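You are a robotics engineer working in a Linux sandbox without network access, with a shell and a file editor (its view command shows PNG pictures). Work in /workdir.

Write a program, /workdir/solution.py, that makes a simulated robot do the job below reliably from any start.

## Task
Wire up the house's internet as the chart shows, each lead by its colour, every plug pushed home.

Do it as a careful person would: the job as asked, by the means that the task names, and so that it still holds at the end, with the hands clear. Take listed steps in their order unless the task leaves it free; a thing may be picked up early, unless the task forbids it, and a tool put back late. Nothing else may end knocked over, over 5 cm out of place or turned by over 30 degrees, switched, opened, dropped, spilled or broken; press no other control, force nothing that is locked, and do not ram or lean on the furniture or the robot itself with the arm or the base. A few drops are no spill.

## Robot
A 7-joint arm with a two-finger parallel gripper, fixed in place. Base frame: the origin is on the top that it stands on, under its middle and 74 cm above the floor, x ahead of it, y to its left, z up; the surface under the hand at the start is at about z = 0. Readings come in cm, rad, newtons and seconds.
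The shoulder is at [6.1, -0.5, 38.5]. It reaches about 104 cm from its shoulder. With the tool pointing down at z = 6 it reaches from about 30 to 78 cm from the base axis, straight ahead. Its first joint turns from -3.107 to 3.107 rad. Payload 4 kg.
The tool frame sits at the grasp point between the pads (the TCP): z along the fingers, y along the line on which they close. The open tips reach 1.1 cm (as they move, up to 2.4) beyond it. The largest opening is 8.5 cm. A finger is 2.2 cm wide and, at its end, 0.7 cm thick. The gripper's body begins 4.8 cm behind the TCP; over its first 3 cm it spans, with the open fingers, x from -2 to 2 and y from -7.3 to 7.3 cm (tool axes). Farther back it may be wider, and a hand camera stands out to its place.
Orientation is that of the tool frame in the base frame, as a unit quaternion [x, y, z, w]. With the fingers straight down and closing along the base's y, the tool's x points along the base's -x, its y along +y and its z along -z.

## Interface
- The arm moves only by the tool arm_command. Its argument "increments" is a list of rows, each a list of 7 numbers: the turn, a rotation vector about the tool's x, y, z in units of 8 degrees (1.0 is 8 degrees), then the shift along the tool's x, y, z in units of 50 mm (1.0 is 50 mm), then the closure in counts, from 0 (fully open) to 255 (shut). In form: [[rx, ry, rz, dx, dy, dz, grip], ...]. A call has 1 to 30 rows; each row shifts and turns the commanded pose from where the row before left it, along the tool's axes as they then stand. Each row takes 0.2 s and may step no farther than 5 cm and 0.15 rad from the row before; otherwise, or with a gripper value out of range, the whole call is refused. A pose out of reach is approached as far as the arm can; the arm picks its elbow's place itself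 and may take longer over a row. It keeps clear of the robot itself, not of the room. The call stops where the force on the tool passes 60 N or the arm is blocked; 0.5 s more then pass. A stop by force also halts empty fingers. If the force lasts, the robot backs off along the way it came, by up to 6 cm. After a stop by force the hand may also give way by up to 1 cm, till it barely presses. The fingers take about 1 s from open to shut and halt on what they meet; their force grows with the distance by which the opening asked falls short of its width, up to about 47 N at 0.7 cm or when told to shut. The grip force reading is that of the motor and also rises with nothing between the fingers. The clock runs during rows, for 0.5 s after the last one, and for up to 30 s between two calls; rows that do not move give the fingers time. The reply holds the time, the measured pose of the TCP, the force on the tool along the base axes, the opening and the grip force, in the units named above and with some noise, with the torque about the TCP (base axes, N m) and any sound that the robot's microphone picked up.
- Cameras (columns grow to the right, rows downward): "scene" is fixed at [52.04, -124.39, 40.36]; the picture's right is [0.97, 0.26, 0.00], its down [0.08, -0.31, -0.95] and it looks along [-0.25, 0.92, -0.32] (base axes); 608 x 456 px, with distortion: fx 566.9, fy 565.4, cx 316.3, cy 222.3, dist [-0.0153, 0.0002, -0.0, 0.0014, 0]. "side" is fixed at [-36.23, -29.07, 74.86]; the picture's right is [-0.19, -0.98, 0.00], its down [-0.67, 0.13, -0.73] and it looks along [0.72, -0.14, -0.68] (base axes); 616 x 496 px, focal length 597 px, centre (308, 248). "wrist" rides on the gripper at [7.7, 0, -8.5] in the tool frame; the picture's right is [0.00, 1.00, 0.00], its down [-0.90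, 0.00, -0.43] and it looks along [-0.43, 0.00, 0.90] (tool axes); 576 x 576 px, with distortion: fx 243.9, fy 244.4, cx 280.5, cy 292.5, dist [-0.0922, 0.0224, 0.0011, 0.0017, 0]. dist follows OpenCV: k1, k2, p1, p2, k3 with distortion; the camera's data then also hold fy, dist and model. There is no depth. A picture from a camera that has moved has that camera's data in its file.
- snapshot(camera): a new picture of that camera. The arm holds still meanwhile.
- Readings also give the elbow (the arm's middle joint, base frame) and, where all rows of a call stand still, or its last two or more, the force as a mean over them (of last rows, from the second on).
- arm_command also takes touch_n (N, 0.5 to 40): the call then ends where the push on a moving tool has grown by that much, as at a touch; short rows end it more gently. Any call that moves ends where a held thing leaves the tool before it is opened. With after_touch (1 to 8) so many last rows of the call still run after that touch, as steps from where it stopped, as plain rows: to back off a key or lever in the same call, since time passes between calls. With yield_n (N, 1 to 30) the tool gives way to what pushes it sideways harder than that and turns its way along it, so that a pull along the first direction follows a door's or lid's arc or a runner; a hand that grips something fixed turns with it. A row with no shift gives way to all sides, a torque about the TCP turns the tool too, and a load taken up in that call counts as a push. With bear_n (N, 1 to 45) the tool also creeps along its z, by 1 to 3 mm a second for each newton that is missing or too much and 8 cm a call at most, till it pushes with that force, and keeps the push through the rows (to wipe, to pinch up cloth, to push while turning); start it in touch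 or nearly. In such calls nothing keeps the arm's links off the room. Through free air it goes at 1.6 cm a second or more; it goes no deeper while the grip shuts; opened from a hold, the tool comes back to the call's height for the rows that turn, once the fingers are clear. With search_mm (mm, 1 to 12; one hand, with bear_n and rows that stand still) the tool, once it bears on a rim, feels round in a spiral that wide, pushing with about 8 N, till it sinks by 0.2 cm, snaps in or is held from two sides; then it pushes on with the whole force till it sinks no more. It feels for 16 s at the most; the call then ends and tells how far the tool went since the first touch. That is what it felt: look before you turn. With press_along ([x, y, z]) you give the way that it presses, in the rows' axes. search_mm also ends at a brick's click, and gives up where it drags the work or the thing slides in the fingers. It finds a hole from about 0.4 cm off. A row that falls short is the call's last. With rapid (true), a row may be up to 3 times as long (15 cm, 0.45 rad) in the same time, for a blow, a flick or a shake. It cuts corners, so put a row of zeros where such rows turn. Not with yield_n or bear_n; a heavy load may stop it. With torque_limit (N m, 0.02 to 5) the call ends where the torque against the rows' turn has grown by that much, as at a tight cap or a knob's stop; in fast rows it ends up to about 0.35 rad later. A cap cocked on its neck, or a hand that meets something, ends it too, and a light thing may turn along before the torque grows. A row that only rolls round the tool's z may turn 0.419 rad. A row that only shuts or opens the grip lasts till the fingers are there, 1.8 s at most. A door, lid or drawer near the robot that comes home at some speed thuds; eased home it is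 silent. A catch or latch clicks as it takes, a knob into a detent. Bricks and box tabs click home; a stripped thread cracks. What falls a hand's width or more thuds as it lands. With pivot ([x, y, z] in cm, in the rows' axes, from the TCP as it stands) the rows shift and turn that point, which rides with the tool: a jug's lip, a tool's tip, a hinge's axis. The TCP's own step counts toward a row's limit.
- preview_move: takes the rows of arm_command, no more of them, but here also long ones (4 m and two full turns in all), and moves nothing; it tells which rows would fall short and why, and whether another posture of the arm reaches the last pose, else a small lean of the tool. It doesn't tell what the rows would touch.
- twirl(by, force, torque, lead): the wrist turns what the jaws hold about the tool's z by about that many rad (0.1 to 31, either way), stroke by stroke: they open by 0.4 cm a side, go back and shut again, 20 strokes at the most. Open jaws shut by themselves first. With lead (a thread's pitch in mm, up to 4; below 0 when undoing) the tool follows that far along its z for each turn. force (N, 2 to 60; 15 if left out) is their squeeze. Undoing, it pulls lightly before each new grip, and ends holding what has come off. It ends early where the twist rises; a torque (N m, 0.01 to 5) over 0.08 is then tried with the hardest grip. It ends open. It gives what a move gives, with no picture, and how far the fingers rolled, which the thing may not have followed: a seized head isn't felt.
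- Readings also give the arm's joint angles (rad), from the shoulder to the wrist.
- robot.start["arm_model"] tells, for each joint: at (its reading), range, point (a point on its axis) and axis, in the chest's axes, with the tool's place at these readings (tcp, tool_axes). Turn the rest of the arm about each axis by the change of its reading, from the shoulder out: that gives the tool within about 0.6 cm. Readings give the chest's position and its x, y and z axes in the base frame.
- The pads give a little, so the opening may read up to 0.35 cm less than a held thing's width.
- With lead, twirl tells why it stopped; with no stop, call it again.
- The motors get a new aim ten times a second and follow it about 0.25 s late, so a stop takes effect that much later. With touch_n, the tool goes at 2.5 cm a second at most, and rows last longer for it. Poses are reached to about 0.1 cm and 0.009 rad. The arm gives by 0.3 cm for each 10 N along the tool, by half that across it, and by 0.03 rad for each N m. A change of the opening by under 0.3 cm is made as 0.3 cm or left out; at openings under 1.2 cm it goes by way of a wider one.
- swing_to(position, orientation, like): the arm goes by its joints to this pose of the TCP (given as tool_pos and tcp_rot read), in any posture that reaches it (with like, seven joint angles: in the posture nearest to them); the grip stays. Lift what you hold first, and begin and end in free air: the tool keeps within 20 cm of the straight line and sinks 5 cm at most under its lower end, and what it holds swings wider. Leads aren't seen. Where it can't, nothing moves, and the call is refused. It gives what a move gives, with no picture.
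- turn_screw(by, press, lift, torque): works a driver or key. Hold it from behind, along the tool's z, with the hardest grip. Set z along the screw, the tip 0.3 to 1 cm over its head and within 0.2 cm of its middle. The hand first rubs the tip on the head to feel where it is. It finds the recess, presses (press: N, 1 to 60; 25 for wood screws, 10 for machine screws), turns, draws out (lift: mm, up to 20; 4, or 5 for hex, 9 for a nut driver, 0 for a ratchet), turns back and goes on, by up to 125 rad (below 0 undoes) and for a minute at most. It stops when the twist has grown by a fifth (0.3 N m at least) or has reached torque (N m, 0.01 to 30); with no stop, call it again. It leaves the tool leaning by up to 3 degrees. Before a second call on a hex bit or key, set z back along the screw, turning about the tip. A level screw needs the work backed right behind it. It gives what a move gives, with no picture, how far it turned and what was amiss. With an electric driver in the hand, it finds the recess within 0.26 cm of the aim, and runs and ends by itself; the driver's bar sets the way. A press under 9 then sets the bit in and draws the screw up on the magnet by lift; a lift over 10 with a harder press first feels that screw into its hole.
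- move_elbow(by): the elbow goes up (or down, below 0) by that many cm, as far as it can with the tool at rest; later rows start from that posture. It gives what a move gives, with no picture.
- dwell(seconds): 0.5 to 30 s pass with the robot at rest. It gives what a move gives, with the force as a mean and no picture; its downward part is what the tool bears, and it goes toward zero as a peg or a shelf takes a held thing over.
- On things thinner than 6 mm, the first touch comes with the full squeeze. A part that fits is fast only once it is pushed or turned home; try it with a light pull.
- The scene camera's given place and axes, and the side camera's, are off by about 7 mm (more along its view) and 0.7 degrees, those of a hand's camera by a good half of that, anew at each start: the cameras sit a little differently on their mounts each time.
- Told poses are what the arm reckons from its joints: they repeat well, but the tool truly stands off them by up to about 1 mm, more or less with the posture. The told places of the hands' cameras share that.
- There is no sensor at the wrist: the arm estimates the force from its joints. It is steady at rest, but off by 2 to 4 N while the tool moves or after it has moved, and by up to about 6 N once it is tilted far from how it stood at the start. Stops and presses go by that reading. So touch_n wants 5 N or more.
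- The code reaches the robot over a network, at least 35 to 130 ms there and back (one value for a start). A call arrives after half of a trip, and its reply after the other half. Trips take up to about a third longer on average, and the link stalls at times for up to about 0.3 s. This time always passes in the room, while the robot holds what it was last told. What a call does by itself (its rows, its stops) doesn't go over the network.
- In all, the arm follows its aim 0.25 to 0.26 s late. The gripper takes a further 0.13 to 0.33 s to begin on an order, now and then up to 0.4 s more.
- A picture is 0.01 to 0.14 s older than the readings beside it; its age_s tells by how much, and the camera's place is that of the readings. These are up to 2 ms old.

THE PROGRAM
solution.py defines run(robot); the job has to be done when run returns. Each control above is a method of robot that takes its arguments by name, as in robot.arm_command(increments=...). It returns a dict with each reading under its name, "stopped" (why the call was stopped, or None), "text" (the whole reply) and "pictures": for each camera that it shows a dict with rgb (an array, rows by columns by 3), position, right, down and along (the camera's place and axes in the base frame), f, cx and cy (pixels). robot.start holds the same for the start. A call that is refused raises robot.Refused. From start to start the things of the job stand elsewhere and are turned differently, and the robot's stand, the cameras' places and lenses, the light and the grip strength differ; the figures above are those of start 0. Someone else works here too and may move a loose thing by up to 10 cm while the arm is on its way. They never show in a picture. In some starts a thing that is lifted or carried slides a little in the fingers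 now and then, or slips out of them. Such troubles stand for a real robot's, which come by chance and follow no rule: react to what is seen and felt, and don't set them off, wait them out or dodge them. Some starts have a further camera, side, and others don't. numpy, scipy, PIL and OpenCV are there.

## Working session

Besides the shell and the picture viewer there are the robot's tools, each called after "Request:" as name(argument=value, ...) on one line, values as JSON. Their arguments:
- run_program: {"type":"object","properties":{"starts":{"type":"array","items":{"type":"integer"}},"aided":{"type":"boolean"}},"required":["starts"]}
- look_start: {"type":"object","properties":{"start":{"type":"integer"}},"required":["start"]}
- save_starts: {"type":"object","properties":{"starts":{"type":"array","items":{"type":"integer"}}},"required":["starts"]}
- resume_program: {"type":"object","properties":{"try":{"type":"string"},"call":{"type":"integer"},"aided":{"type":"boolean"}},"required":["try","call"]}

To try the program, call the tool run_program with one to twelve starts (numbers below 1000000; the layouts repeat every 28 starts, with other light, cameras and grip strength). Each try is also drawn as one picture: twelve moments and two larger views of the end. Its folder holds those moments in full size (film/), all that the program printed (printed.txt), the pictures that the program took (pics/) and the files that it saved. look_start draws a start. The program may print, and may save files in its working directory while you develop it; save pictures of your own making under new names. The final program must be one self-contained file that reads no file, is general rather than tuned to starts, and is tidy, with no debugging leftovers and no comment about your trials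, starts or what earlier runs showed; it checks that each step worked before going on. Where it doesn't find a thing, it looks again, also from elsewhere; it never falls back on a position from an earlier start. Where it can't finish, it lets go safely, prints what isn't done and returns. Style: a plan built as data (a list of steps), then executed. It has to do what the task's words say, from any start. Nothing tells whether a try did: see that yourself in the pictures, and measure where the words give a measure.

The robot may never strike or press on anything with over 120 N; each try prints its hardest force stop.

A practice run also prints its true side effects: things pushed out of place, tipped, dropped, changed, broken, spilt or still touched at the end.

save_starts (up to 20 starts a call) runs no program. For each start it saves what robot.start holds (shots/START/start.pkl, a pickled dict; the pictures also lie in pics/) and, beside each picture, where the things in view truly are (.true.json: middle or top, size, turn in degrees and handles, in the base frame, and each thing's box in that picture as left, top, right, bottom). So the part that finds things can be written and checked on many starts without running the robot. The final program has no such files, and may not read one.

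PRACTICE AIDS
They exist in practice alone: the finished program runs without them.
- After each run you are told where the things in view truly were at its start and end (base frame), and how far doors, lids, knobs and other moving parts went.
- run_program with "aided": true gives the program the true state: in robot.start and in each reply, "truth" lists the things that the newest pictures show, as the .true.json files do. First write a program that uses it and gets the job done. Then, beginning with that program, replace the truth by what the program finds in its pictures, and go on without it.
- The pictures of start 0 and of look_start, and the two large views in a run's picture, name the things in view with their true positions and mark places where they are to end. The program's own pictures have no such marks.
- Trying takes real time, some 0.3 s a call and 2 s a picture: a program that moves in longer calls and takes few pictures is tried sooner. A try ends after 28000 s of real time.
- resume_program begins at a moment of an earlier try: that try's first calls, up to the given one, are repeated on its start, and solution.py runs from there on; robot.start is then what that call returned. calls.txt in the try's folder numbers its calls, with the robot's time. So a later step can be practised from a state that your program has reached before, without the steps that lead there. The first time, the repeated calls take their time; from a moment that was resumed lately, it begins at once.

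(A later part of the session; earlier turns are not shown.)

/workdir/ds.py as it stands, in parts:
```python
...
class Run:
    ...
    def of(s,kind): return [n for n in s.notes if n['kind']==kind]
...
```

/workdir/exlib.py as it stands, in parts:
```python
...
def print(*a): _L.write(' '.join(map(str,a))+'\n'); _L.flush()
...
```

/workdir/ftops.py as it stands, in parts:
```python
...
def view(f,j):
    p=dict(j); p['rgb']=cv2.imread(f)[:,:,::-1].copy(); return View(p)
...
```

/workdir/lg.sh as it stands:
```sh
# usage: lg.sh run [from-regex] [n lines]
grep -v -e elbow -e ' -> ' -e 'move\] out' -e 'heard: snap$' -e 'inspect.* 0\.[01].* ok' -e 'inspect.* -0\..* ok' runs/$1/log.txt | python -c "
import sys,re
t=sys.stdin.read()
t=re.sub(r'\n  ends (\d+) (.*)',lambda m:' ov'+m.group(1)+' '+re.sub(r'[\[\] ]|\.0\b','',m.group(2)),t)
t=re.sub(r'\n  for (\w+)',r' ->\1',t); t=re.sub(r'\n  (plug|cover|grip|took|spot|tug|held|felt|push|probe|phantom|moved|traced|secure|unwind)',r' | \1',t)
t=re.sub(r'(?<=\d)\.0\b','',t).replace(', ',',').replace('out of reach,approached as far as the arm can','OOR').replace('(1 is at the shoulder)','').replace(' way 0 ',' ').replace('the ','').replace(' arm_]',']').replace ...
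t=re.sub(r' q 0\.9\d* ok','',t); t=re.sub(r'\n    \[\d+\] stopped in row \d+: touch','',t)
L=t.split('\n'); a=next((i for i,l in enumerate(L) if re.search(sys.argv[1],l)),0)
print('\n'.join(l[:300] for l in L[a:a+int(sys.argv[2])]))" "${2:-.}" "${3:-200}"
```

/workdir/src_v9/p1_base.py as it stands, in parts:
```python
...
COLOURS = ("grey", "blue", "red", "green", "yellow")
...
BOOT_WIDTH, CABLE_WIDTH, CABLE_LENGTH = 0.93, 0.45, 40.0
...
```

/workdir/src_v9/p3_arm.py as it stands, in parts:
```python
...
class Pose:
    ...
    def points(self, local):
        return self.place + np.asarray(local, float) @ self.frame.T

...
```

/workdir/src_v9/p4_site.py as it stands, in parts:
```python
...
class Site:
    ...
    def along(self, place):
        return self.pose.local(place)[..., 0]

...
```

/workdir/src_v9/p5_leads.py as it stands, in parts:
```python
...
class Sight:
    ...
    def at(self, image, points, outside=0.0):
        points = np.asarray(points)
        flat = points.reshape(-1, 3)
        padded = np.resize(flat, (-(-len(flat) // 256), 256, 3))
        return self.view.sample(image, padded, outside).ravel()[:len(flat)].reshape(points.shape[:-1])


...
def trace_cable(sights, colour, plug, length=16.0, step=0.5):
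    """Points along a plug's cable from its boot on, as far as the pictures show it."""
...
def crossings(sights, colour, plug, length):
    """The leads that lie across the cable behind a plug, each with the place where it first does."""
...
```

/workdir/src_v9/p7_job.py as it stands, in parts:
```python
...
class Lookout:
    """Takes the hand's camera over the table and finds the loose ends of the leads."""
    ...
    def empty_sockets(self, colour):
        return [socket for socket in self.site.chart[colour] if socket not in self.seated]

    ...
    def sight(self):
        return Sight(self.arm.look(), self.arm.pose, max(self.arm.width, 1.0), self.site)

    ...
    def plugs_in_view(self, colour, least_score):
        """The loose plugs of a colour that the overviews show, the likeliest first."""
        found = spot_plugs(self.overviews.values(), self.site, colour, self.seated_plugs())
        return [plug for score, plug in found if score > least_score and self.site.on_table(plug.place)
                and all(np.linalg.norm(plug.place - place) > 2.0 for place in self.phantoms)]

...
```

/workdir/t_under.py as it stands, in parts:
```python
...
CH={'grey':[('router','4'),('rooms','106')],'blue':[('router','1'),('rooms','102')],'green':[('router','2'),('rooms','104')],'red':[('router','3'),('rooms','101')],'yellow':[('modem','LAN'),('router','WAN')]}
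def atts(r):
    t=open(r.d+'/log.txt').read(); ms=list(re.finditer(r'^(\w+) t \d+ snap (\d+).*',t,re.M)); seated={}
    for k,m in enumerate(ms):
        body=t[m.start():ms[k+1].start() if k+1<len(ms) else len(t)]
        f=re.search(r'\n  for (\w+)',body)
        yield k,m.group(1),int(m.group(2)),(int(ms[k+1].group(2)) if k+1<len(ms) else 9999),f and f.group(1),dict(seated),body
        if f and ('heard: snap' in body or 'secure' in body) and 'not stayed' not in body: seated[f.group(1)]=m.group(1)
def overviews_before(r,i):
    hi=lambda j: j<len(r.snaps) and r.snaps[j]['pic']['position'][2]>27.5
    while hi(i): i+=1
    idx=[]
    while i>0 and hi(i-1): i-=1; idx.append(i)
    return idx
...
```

```bash
cd /workdir && cat > t_link.py <<'E'
from t_under import *
import sys
def full_trace(sights,colour,plugs):
    a,b=[trace_cable(sights,colour,p,CABLE_LENGTH+2) for p in plugs]
    return a,b
def seg_cross(A,B):
    out=[]
    a0,da=A[:-1,None,:2],np.diff(A[:,:2],axis=0)[:,None]; b0,db=B[None,:-1,:2],np.diff(B[:,:2],axis=0)[None]
    cr=lambda p,q:p[...,0]*q[...,1]-p[...,1]*q[...,0]
    den=cr(da,db)+1e-12; s=cr(b0-a0,db)/den; t=cr(b0-a0,da)/den
    for i,j in zip(*np.nonzero((s>=0)&(s<1)&(t>=0)&(t<1))): out.append((i,j,A[i]+s[i,j]*(A[i+1]-A[i]),np.sign(den[i,j])))
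    return out
if __name__=='__main__':
  done={}
  for d in sorted(glob.glob('runs/04[012]_*')+glob.glob('runs/03[01]_*')+glob.glob('runs/028_*')+glob.glob('runs/022_*'),reverse=True):
    lay=int(d.split('start')[1])%28
    done.setdefault(lay,[]).append(d)
  for lay in sorted(done):
   for d in done[lay][:2]:
    r=Run(d); i=r.of('site')[0]['snap']; r.site.chart={k:tuple(v) for k,v in CH.items()}
    S=[r.sight(j) for j in range(i,i+5)]; L=Lookout(None,r.site); L.overviews=dict(enumerate(S)); T={}; bad=[]
    for c in COLOURS:
        P=sorted(L.plugs_in_view(c,.5)[:2],key=lambda p:r.site.along(p.place))
        if len(P)<2: bad.append(c); continue
        t=trace_cable(S,c,P[0],CABLE_LENGTH+2)
        if np.linalg.norm(t[-1]-P[1].place)>5: 
            t2=trace_cable(S,c,P[1],CABLE_LENGTH+2)[::-1]
            if np.linalg.norm(t2[0]-P[0].place)>5: bad.append(c+'?')
            else: t=t2
        T[c]=np.r_[P[0].points([(2.6,0,0),(0,0,0)]),t]
    out=[]
    for a in T:
        for b in T:
            if a<b:
                X=seg_cross(T[a],T[b]); s=''
                for i,j,p,sg in X:
                    w=[np.linalg.norm(p-q.view.place)**-4 for q in S]
                    da=np.average([q.at(q.colour[a],p[None])[0]-q.at(q.colour[b],p[None])[0] for q in S],weights=w)
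                    s+=' %s(%d,%d,%.1f)'%(a if da>0 else b,i/2,j/2,abs(da))
                if X: out.append('%s/%s:%s'%(a,b,s))
    print(lay,d[5:],bad,' | '.join(out),flush=True)
E
time python t_link.py
```

```text
0 042_start756 [] green/yellow: green(26,17,0.9)
0 041_start672 [] green/yellow: green(26,17,0.9)
1 042_start757 [] blue/red: red(24,15,0.6) blue(27,12,0.9) | green/yellow: green(23,16,0.9) yellow(32,7,0.9)
1 042_start645 [] blue/red: red(24,15,0.8) blue(27,12,0.8) | green/yellow: green(23,15,0.9) yellow(33,6,0.9)
2 042_start758 [] blue/red: red(24,25,0.5) blue(37,7,0.9) | green/yellow: green(35,26,0.9)
2 041_start674 ['green?'] blue/red: red(24,25,0.9) blue(38,7,0.9)
3 042_start759 [] green/yellow: yellow(16,13,0.9) yellow(25,6,0.9)
3 040_start647 [] green/yellow: yellow(16,13,0.9) yellow(25,6,0.9)
4 042_start760 ['red?'] grey/yellow: yellow(23,25,0.7)
4 040_start648 ['red?'] grey/yellow: yellow(23,25,0.7)
5 042_start761 [] grey/yellow: yellow(19,21,1.0)
5 041_start677 [] grey/yellow: yellow(19,20,1.0)
6 042_start762 ['red?'] blue/grey: grey(23,29,0.1)
6 040_start650 ['red?'] blue/grey: grey(23,29,0.1)
7 042_start763 [] blue/red: red(21,13,0.6)
7 041_start679 [] blue/red: red(21,13,0.8)
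8 040_start652 [] blue/grey: grey(19,20,0.7)
8 030_start568 [] blue/grey: grey(19,20,0.8)
9 042_start681 [] grey/yellow: grey(22,25,1.0)
9 041_start681 [] grey/yellow: grey(22,24,1.0)
10 040_start654 [] grey/yellow: yellow(9,29,0.9) grey(13,25,0.9)
10 030_start570 [] grey/yellow: yellow(9,29,1.0) grey(13,25,0.4)
11 041_start683 [] blue/grey: grey(10,34,0.4) blue(20,24,0.9) | green/yellow: green(33,22,0.9)
11 028_start39 [] blue/grey: grey(10,34,0.7) blue(20,24,0.9) | green/yellow: green(32,22,0.9)
12 041_start684 [] grey/yellow: yellow(22,30,0.7)
12 028_start40 [] grey/yellow: yellow(22,30,0.6)
13 040_start657 [] green/yellow: green(2,14,0.8) green(6,18,0.9) green(36,29,1.0)
13 028_start41 [] green/yellow: green(2,14,0.9) green(6,18,0.9) green(36,29,1.0)
14 041_start686 [] grey/yellow: yellow(19,23,0.9) | blue/grey: grey(9,21,0.5)
14 030_start574 [] grey/yellow: yellow(19,22,0.6) | blue/grey: grey(9,21,0.5)
15 040_start659 [] green/yellow: green(4,22,0.9)
15 028_start43 ['blue?'] green/yellow: green(4,22,0.9)
16 030_start576 ['green?'] blue/grey: blue(18,24,1.0)
16 022_start16 ['green?'] blue/grey: blue(18,22,1.0)
17 031_start605 [] grey/yellow: yellow(21,31,0.9)
17 022_start17 [] grey/yellow: yellow(23,31,0.8)
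18 031_start606 [] blue/red: blue(23,6,0.9)
18 022_start18 [] blue/red: blue(23,6,0.9)
19 042_start775 ['blue?'] green/yellow: yellow(25,16,0.8) green(33,8,0.9)
19 040_start663 [] blue/red: red(33,3,0.8) | green/yellow: yellow(25,16,0.8) green(33,8,0.9)
20 028_start48 [] blue/grey: blue(14,23,1.0)
21 028_start49 ['blue?'] blue/grey: blue(2,25,1.0)
21 022_start21 ['blue?'] blue/grey: blue(2,25,1.0)
22 031_start610 [] blue/grey: blue(8,17,1.0) | green/yellow: green(31,21,0.8)
22 022_start22 ['green?'] blue/grey: blue(8,17,1.0)
23 040_start667 ['grey?'] blue/red: blue(34,17,0.9) blue(39,12,0.9)
23 028_start51 ['grey?'] blue/red: blue(34,17,0.9) blue(39,12,0.9)
24 031_start612 [] 
24 022_start24 [] 
25 042_start781 [] blue/red: blue(24,23,0.9) blue(37,7,0.9) | green/yellow: green(37,17,0.9)
25 040_start669 [] blue/red: blue(25,23,0.9) blue(37,7,0.9) | green/yellow: green(38,17,0.8)
26 031_start614 [] blue/grey: blue(14,19,1.0)
26 028_start26 [] blue/grey: blue(14,19,1.0)
27 030_start587 [] blue/red: blue(29,4,0.9) | green/yellow: yellow(25,16,0.9)
real	4m1.128s
user	3m53.728s
sys	0m1.599s
```

```bash
cd /workdir && python tops.py "[('028_start39',range(2,11)),('041_start683',range(2,8))]" 3 0.21
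```

```text
(no output)
```

View /workdir/tmp/a.png

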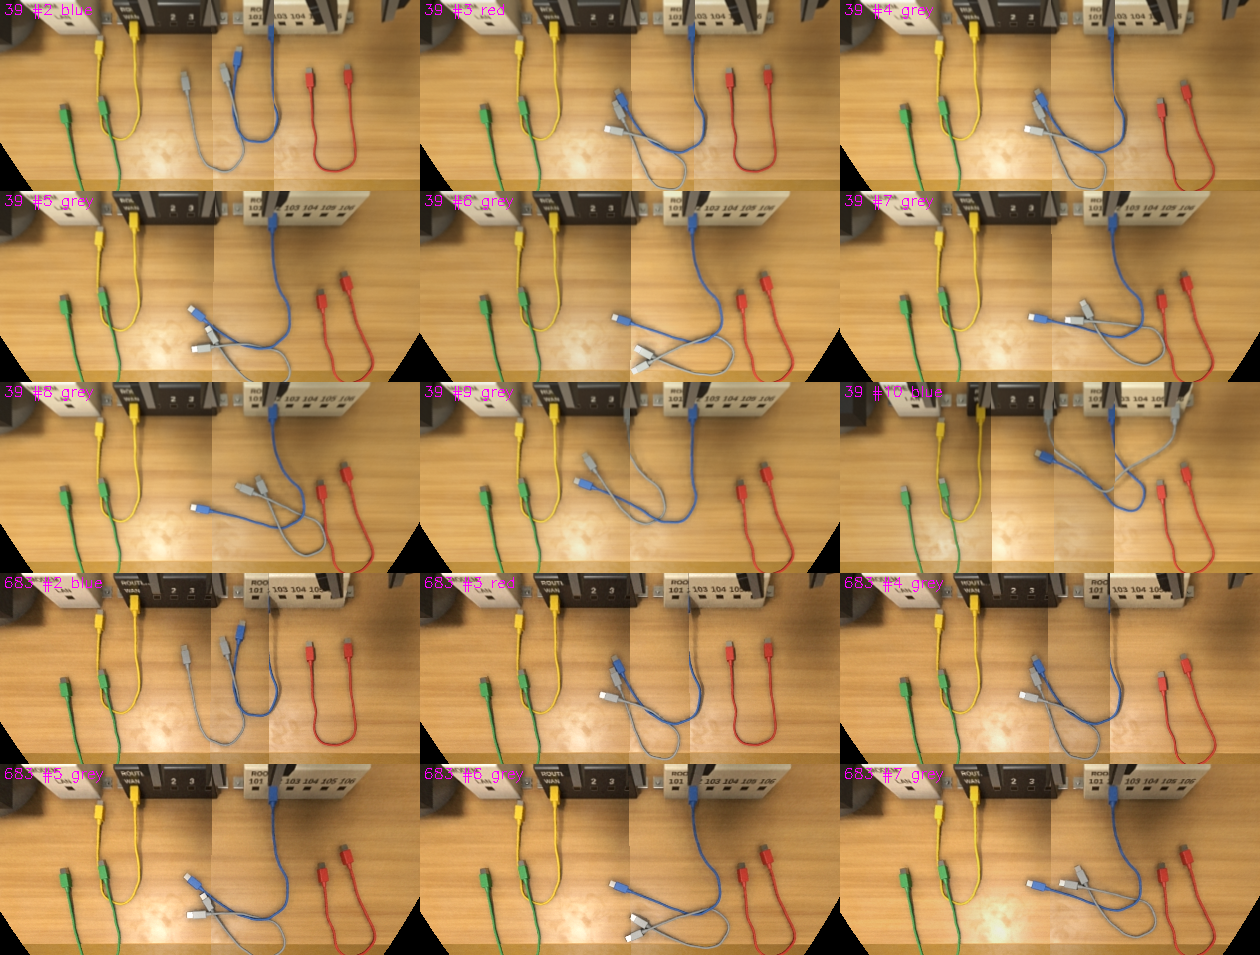

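```bash
cd /workdir && cat > t_hook2.py <<'E'
from t_under import *
import sys,io,contextlib
part=int(sys.argv[1]); done={}
for d in sorted(glob.glob('runs/04[012]_*')+glob.glob('runs/03[01]_*')+glob.glob('runs/028_*')+glob.glob('runs/022_*'),reverse=True):
    done.setdefault(int(d.split('start')[1])%28,[]).append(d)
Lookout.overview=lambda s,*a:None
for lay in sorted(done)[part::2]:
  for d in done[lay][:2]:
    r=Run(d); r.sight(r.of('site')[0]['snap']); r.site.chart={k:tuple(v) for k,v in CH.items()}; ex=r.of('examine')
    for k,c,i0,i1,sock,seated,body in atts(r):
        e=[n for n in ex if i0<n['snap']<=i1 and n['colour']==c]
        if not e or not sock or k>12: continue
        L=Lookout(None,r.site); L.seated={s:c2 for c2,ss in CH.items() for s in ss if s[1] in seated}
        idx=overviews_before(r,i0)
        if not idx: continue
        L.overviews={i:r.sight(i) for i in idx}; S=list(L.overviews.values()); plug=Pose(e[0]['place'],e[0]['frame'])
        for o,over in crossings(S,c,plug,20.0).items():
            txt='%d %s #%d %s %s %s seated%d: %s over at %.1f'%(lay,d[5:],k,c,sock,'ASIDE'*('ASIDE' in body),2-len(L.empty_sockets(c)),o,np.linalg.norm(over-plug.place))
            P=L.plugs_in_view(o,.55)[:len(L.empty_sockets(o))]
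            if P:
                p=min(P,key=lambda p:np.linalg.norm(p.place-over)); under=crossings(S,o,p,26.0).get(c)
                txt+=' its plug %.1f'%np.linalg.norm(p.place-over)
                if under is not None: txt+=' under %.1f'%np.linalg.norm(p.place-under)+' HOOK'*int(np.linalg.norm(p.place-over)<min(12,np.linalg.norm(p.place-under)))
            else: txt+=' (done)'
            print(txt,'TROUBLE'*('TROUBLE' in body),flush=True)
E
(python t_hook2.py 0 > tmp/h0.txt 2>&1 &) ; timeout 570 python t_hook2.py 1 > tmp/h1.txt 2>&1; wc -l tmp/h0.txt tmp/h1.txt; tail -n 2 tmp/h0.txt tmp/h1.txt
```

```text
   74 tmp/h0.txt
   96 tmp/h1.txt
  170 total
==> tmp/h0.txt <==
26 031_start614 #4 grey 4  seated1: blue over at 16.6 its plug 9.6 under 17.8 HOOK 
26 028_start26 #4 grey 106  seated0: blue over at 11.3 its plug 7.2 TROUBLE

==> tmp/h1.txt <==
27 030_start587 #5 grey 106  seated0: blue over at 5.8 its plug 6.2 
27 030_start587 #8 grey 4  seated1: blue over at 7.6 its plug 6.9 under 20.0 HOOK 
```

```bash
cd /workdir && cat tmp/h0.txt tmp/h1.txt | grep -e ASIDE -e HOOK | sort -n -s | sed 's/_start/_/'
```

```text
1 042_757 #2 blue 1 ASIDE seated1: red over at 19.0 its plug 17.6 under 13.2 
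1 042_757 #3 red 3 ASIDE seated0: blue over at 13.1 its plug 19.1 under 18.6 
1 042_757 #5 blue 1 ASIDE seated1: red over at 15.1 its plug 12.9 TROUBLE
1 042_757 #6 blue 1 ASIDE seated1: red over at 15.0 its plug 13.1 
1 042_757 #12 yellow LAN ASIDE seated1: green over at 17.3 its plug 18.5 under 7.3 TROUBLE
1 042_645 #3 red 3 ASIDE seated0: blue over at 13.3 its plug 19.3 under 18.8 TROUBLE
1 042_645 #4 red 3 ASIDE seated0: blue over at 13.2 its plug 19.8 under 19.1 
1 042_645 #12 yellow LAN ASIDE seated1: green over at 17.3 its plug 18.5 under 7.2 
2 042_758 #3 red 3 ASIDE seated0: blue over at 7.1 its plug 15.0 under 15.5 
2 042_758 #4 blue 1 ASIDE seated1: red over at 14.4 its plug 15.7 under 8.7 
2 042_758 #6 blue 1 ASIDE seated1: grey over at 3.3 its plug 16.0 
2 042_758 #6 blue 1 ASIDE seated1: red over at 12.4 its plug 14.9 
2 041_674 #2 red 3 ASIDE seated0: blue over at 6.8 its plug 14.8 under 15.2 TROUBLE
2 041_674 #3 red 3 ASIDE seated0: blue over at 6.8 its plug 15.0 under 15.0 
2 041_674 #4 blue 1 ASIDE seated1: red over at 16.0 its plug 10.9 under 4.4 
3 040_647 #8 grey 4  seated1: blue over at 8.4 its plug 5.8 under 20.2 HOOK 
4 040_648 #5 red 3 ASIDE seated0: blue over at 3.8 its plug 20.0 
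6 042_762 #2 blue 1 ASIDE seated1: grey over at 19.4 its plug 13.2 
6 042_762 #5 blue 1 ASIDE seated1: grey over at 4.0 its plug 5.1 
6 042_762 #5 blue 1 ASIDE seated1: red over at 18.8 its plug 1.3 
6 040_650 #2 blue 1 ASIDE seated1: grey over at 18.5 its plug 11.9 
7 042_763 #7 red 3 ASIDE seated0: blue over at 3.1 its plug 15.5 
9 042_681 #1 green 104 ASIDE seated0: yellow over at 16.2 its plug 9.4 
9 041_681 #1 green 104 ASIDE seated0: yellow over at 16.3 its plug 9.4 
9 041_681 #8 grey 4  seated1: blue over at 8.1 its plug 5.6 under 20.0 HOOK 
9 041_681 #9 grey 4  seated1: blue over at 12.6 its plug 10.5 under 20.0 HOOK TROUBLE
9 041_681 #10 grey 4  seated1: blue over at 12.6 its plug 10.3 under 20.0 HOOK 
11 041_683 #2 blue 1 ASIDE seated1: grey over at 8.9 its plug 6.1 under 12.1 HOOK 
11 028_39 #2 blue 1 ASIDE seated1: grey over at 8.2 its plug 5.7 under 11.6 HOOK 
12 041_684 #6 grey 4  seated1: blue over at 18.1 its plug 10.7 under 17.6 HOOK 
13 040_657 #5 grey 4  seated1: blue over at 16.9 its plug 9.8 under 17.7 HOOK 
15 040_659 #2 red 3 ASIDE seated0: blue over at 3.7 its plug 16.4 
16 030_576 #2 red 3 ASIDE seated0: blue over at 3.6 its plug 20.0 
16 022_16 #2 red 3 ASIDE seated0: blue over at 3.6 its plug 20.0 
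16 022_16 #7 red 3 ASIDE seated0: blue over at 11.6 its plug 17.8 
17 022_17 #5 grey 106  seated0: blue over at 13.1 its plug 8.1 under 20.7 HOOK 
18 031_606 #2 red 3 ASIDE seated0: blue over at 8.4 its plug 18.0 
18 022_18 #2 red 3 ASIDE seated0: blue over at 8.4 its plug 18.4 
18 022_18 #5 red 3 ASIDE seated0: blue over at 4.6 its plug 15.3 
19 042_775 #6 blue 1 ASIDE seated1: red over at 18.4 its plug 2.5 
19 040_663 #3 blue 1 ASIDE seated1: red over at 19.0 its plug 4.8 
19 040_663 #8 grey 4  seated1: blue over at 6.5 its plug 2.8 under 18.3 HOOK 
20 028_48 #4 grey 4  seated1: blue over at 6.2 its plug 3.8 under 20.4 HOOK 
23 040_667 #2 red 3 ASIDE seated0: blue over at 13.9 its plug 3.4 
23 040_667 #5 red 3 ASIDE seated0: blue over at 4.2 its plug 18.1 
23 028_51 #2 red 3 ASIDE seated0: blue over at 13.7 its plug 3.2 
23 028_51 #6 red 3 ASIDE seated0: blue over at 4.0 its plug 18.0 
25 042_781 #2 red 3 ASIDE seated0: blue over at 4.7 its plug 12.1 
25 042_781 #3 blue 1 ASIDE seated1: red over at 17.9 its plug 2.8 
25 042_781 #5 blue 1 ASIDE seated1: red over at 15.0 its plug 5.4 
25 042_781 #7 red 3 ASIDE seated0: grey over at 2.6 its plug 20.8 TROUBLE
25 042_781 #8 red 3 ASIDE seated0: grey over at 2.6 its plug 21.2 TROUBLE
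25 042_781 #9 red 3 ASIDE seated0: grey over at 2.6 its plug 21.6 TROUBLE
25 040_669 #2 red 3 ASIDE seated0: blue over at 4.6 its plug 12.3 
25 040_669 #3 blue 1 ASIDE seated1: red over at 17.8 its plug 2.9 
25 040_669 #5 grey 4  seated1: blue over at 8.3 its plug 2.7 under 15.4 HOOK 
26 031_614 #4 grey 4  seated1: blue over at 16.6 its plug 9.6 under 17.8 HOOK 
27 030_587 #2 red 3 ASIDE seated0: blue over at 4.9 its plug 13.2 
27 030_587 #8 grey 4  seated1: blue over at 7.6 its plug 6.9 under 20.0 HOOK 
```

```bash
cd /workdir && python tops.py "[('042_start757',range(0,18))]" 3 0.21; ./lg.sh 042_start757 '^[a-z]+ t|for|grip|TROUBLE|spot|tug' 90 | cut -c1-110 | paste -sd' ' | sed 's/  */ /g; s/\(grey\|blue\|red\|green\|yellow\) t /\n&/g' | cut -c1-220
```

```text
yellow t 57 snap 17 call 44 ov2 -14,-6,-5,-4 ->WAN | plug [-5.3,-4,0.7] [5,1,-1] | grip 0 body in cost 0 ov 
blue t 106 snap 24 call 83 ov2 25,-10,17,-10 ->102 | plug [25.3,-9.8,0.8] [9,5,-3] | grip 0 body in cost 0 
blue t 162 snap 33 call 131 ASIDE ov2 14,-5 ->1 | plug [13.7,-5.3,0.7] [3,1,-2] q 0.88 ok | grip 35 body SHIFT 
red t 206 snap 41 call 167 ASIDE ov2 33,-9,39,-14 ->3 | plug [32.7,-8.7,0.8] [-41,5,0] | grip 2 body SHIFT cos 
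grey t 254 snap 49 call 203 ov2 12,-9,4,-9 ->106 | plug [12,-9.3,0.7] [-10,1,1] q 0.83 ok | grip 20 boot in c 
blue t 316 snap 58 call 250 ASIDE ov2 9,-8 ->1 | plug [9.2,-7.8,0.8] [37,3,-0] | cover 0.08 | grip 52 boot SHI TROUBLE fingers closed on nothing [11.8,-9.3,3.3] [267] stopped in row 1: held thing left tool 
blue t 352 snap 66 call 284 ASIDE ov2 9,-8 ->1 | plug [9.2,-7.7,0.8] [36,2,-1] | cover 0.07 | grip 39 body SHI 
grey t 396 snap 74 call 320 ov2 9,-6 ->4 | plug [9.2,-6.5,0.7] [50,-0,-1] | grip 0 body in cost 0 
blue t 452 snap 83 call 364 ov2 4,-12 ->1 | plug [4.3,-11.9,0.8] [38,2,-0] | grip 0 body in cost 0 ov2 24,- 
red t 505 snap 92 call 408 ov2 24,-23,19,-15 ->3 | plug [19.8,-14.7,0.7] [-71,2,1] q 0.83 ok | cover 0.3 | gr 
red t 544 snap 96 call 436 ov3 24,-23,18,-10 ->3 | plug [18.1,-10,0.7] [-11,2,-1] q 0.83 ok | cover 1.01 | gr 
red t 608 snap 107 call 490 ov2 23,-22 ->101 | plug [23.4,-22,0.8] [-81,2,3] | grip 0 body in cost 0 ov2 -1 hook? yellow 6.07 16.96 
yellow t 666 snap 115 call 533 ASIDE ov2 -14,-6 ->LAN | plug [-14.4,-5.8,0.8] [6,3,-2] | grip 0 body SHIFT cos TROUBLE fingers met something on their way down [-14.2,-6.6,3.2] ov2 -25,-9,-18,-6 ov2 -15,-6 hook? yellow 6.
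yellow t 698 snap 121 call 560 ASIDE ov2 -15,-6 ->LAN | plug [-14.5,-5.7,0.8] [6,3,-3] | grip 36 body SHIFT co 
green t 752 snap 130 call 602 ov2 -18,-6,-24,-10 ->104 | plug [-17.7,-6.5,0.8] [36,2,-5] | grip 0 body in cos 
green t 830 snap 139 call 652 ov2 8,-20 ->2 | plug [8.2,-20,0.7] [73,1,-3] | grip 3 body in cost 0.27 way 0.0 
yellow t 889 snap 148 call 698 ov2 -18,-11 ->LAN | plug [-17.9,-11.2,0.8] [48,1,-5] | grip 0 body in cost 0 END seated 10 snapped 10 True t 963.6 snaps 164 /workdir/tops.py:10: RuntimeWarning: divide by zero encountered in scalar divide
  out=np.clip(out*(200/np.percentile(out,85)),0,255).astype(np.uint8)
/workdir/tops.py:10: RuntimeWarning: invalid value encountered in multiply
  out=np.clip(out*(200/np.percentile(out,85)),0,255).astype(np.uint8)
/workdir/tops.py:10: RuntimeWarning: invalid value encountered in cast
  out=np.clip(out*(200/np.percentile(out,85)),0,255).astype(np.uint8)
```

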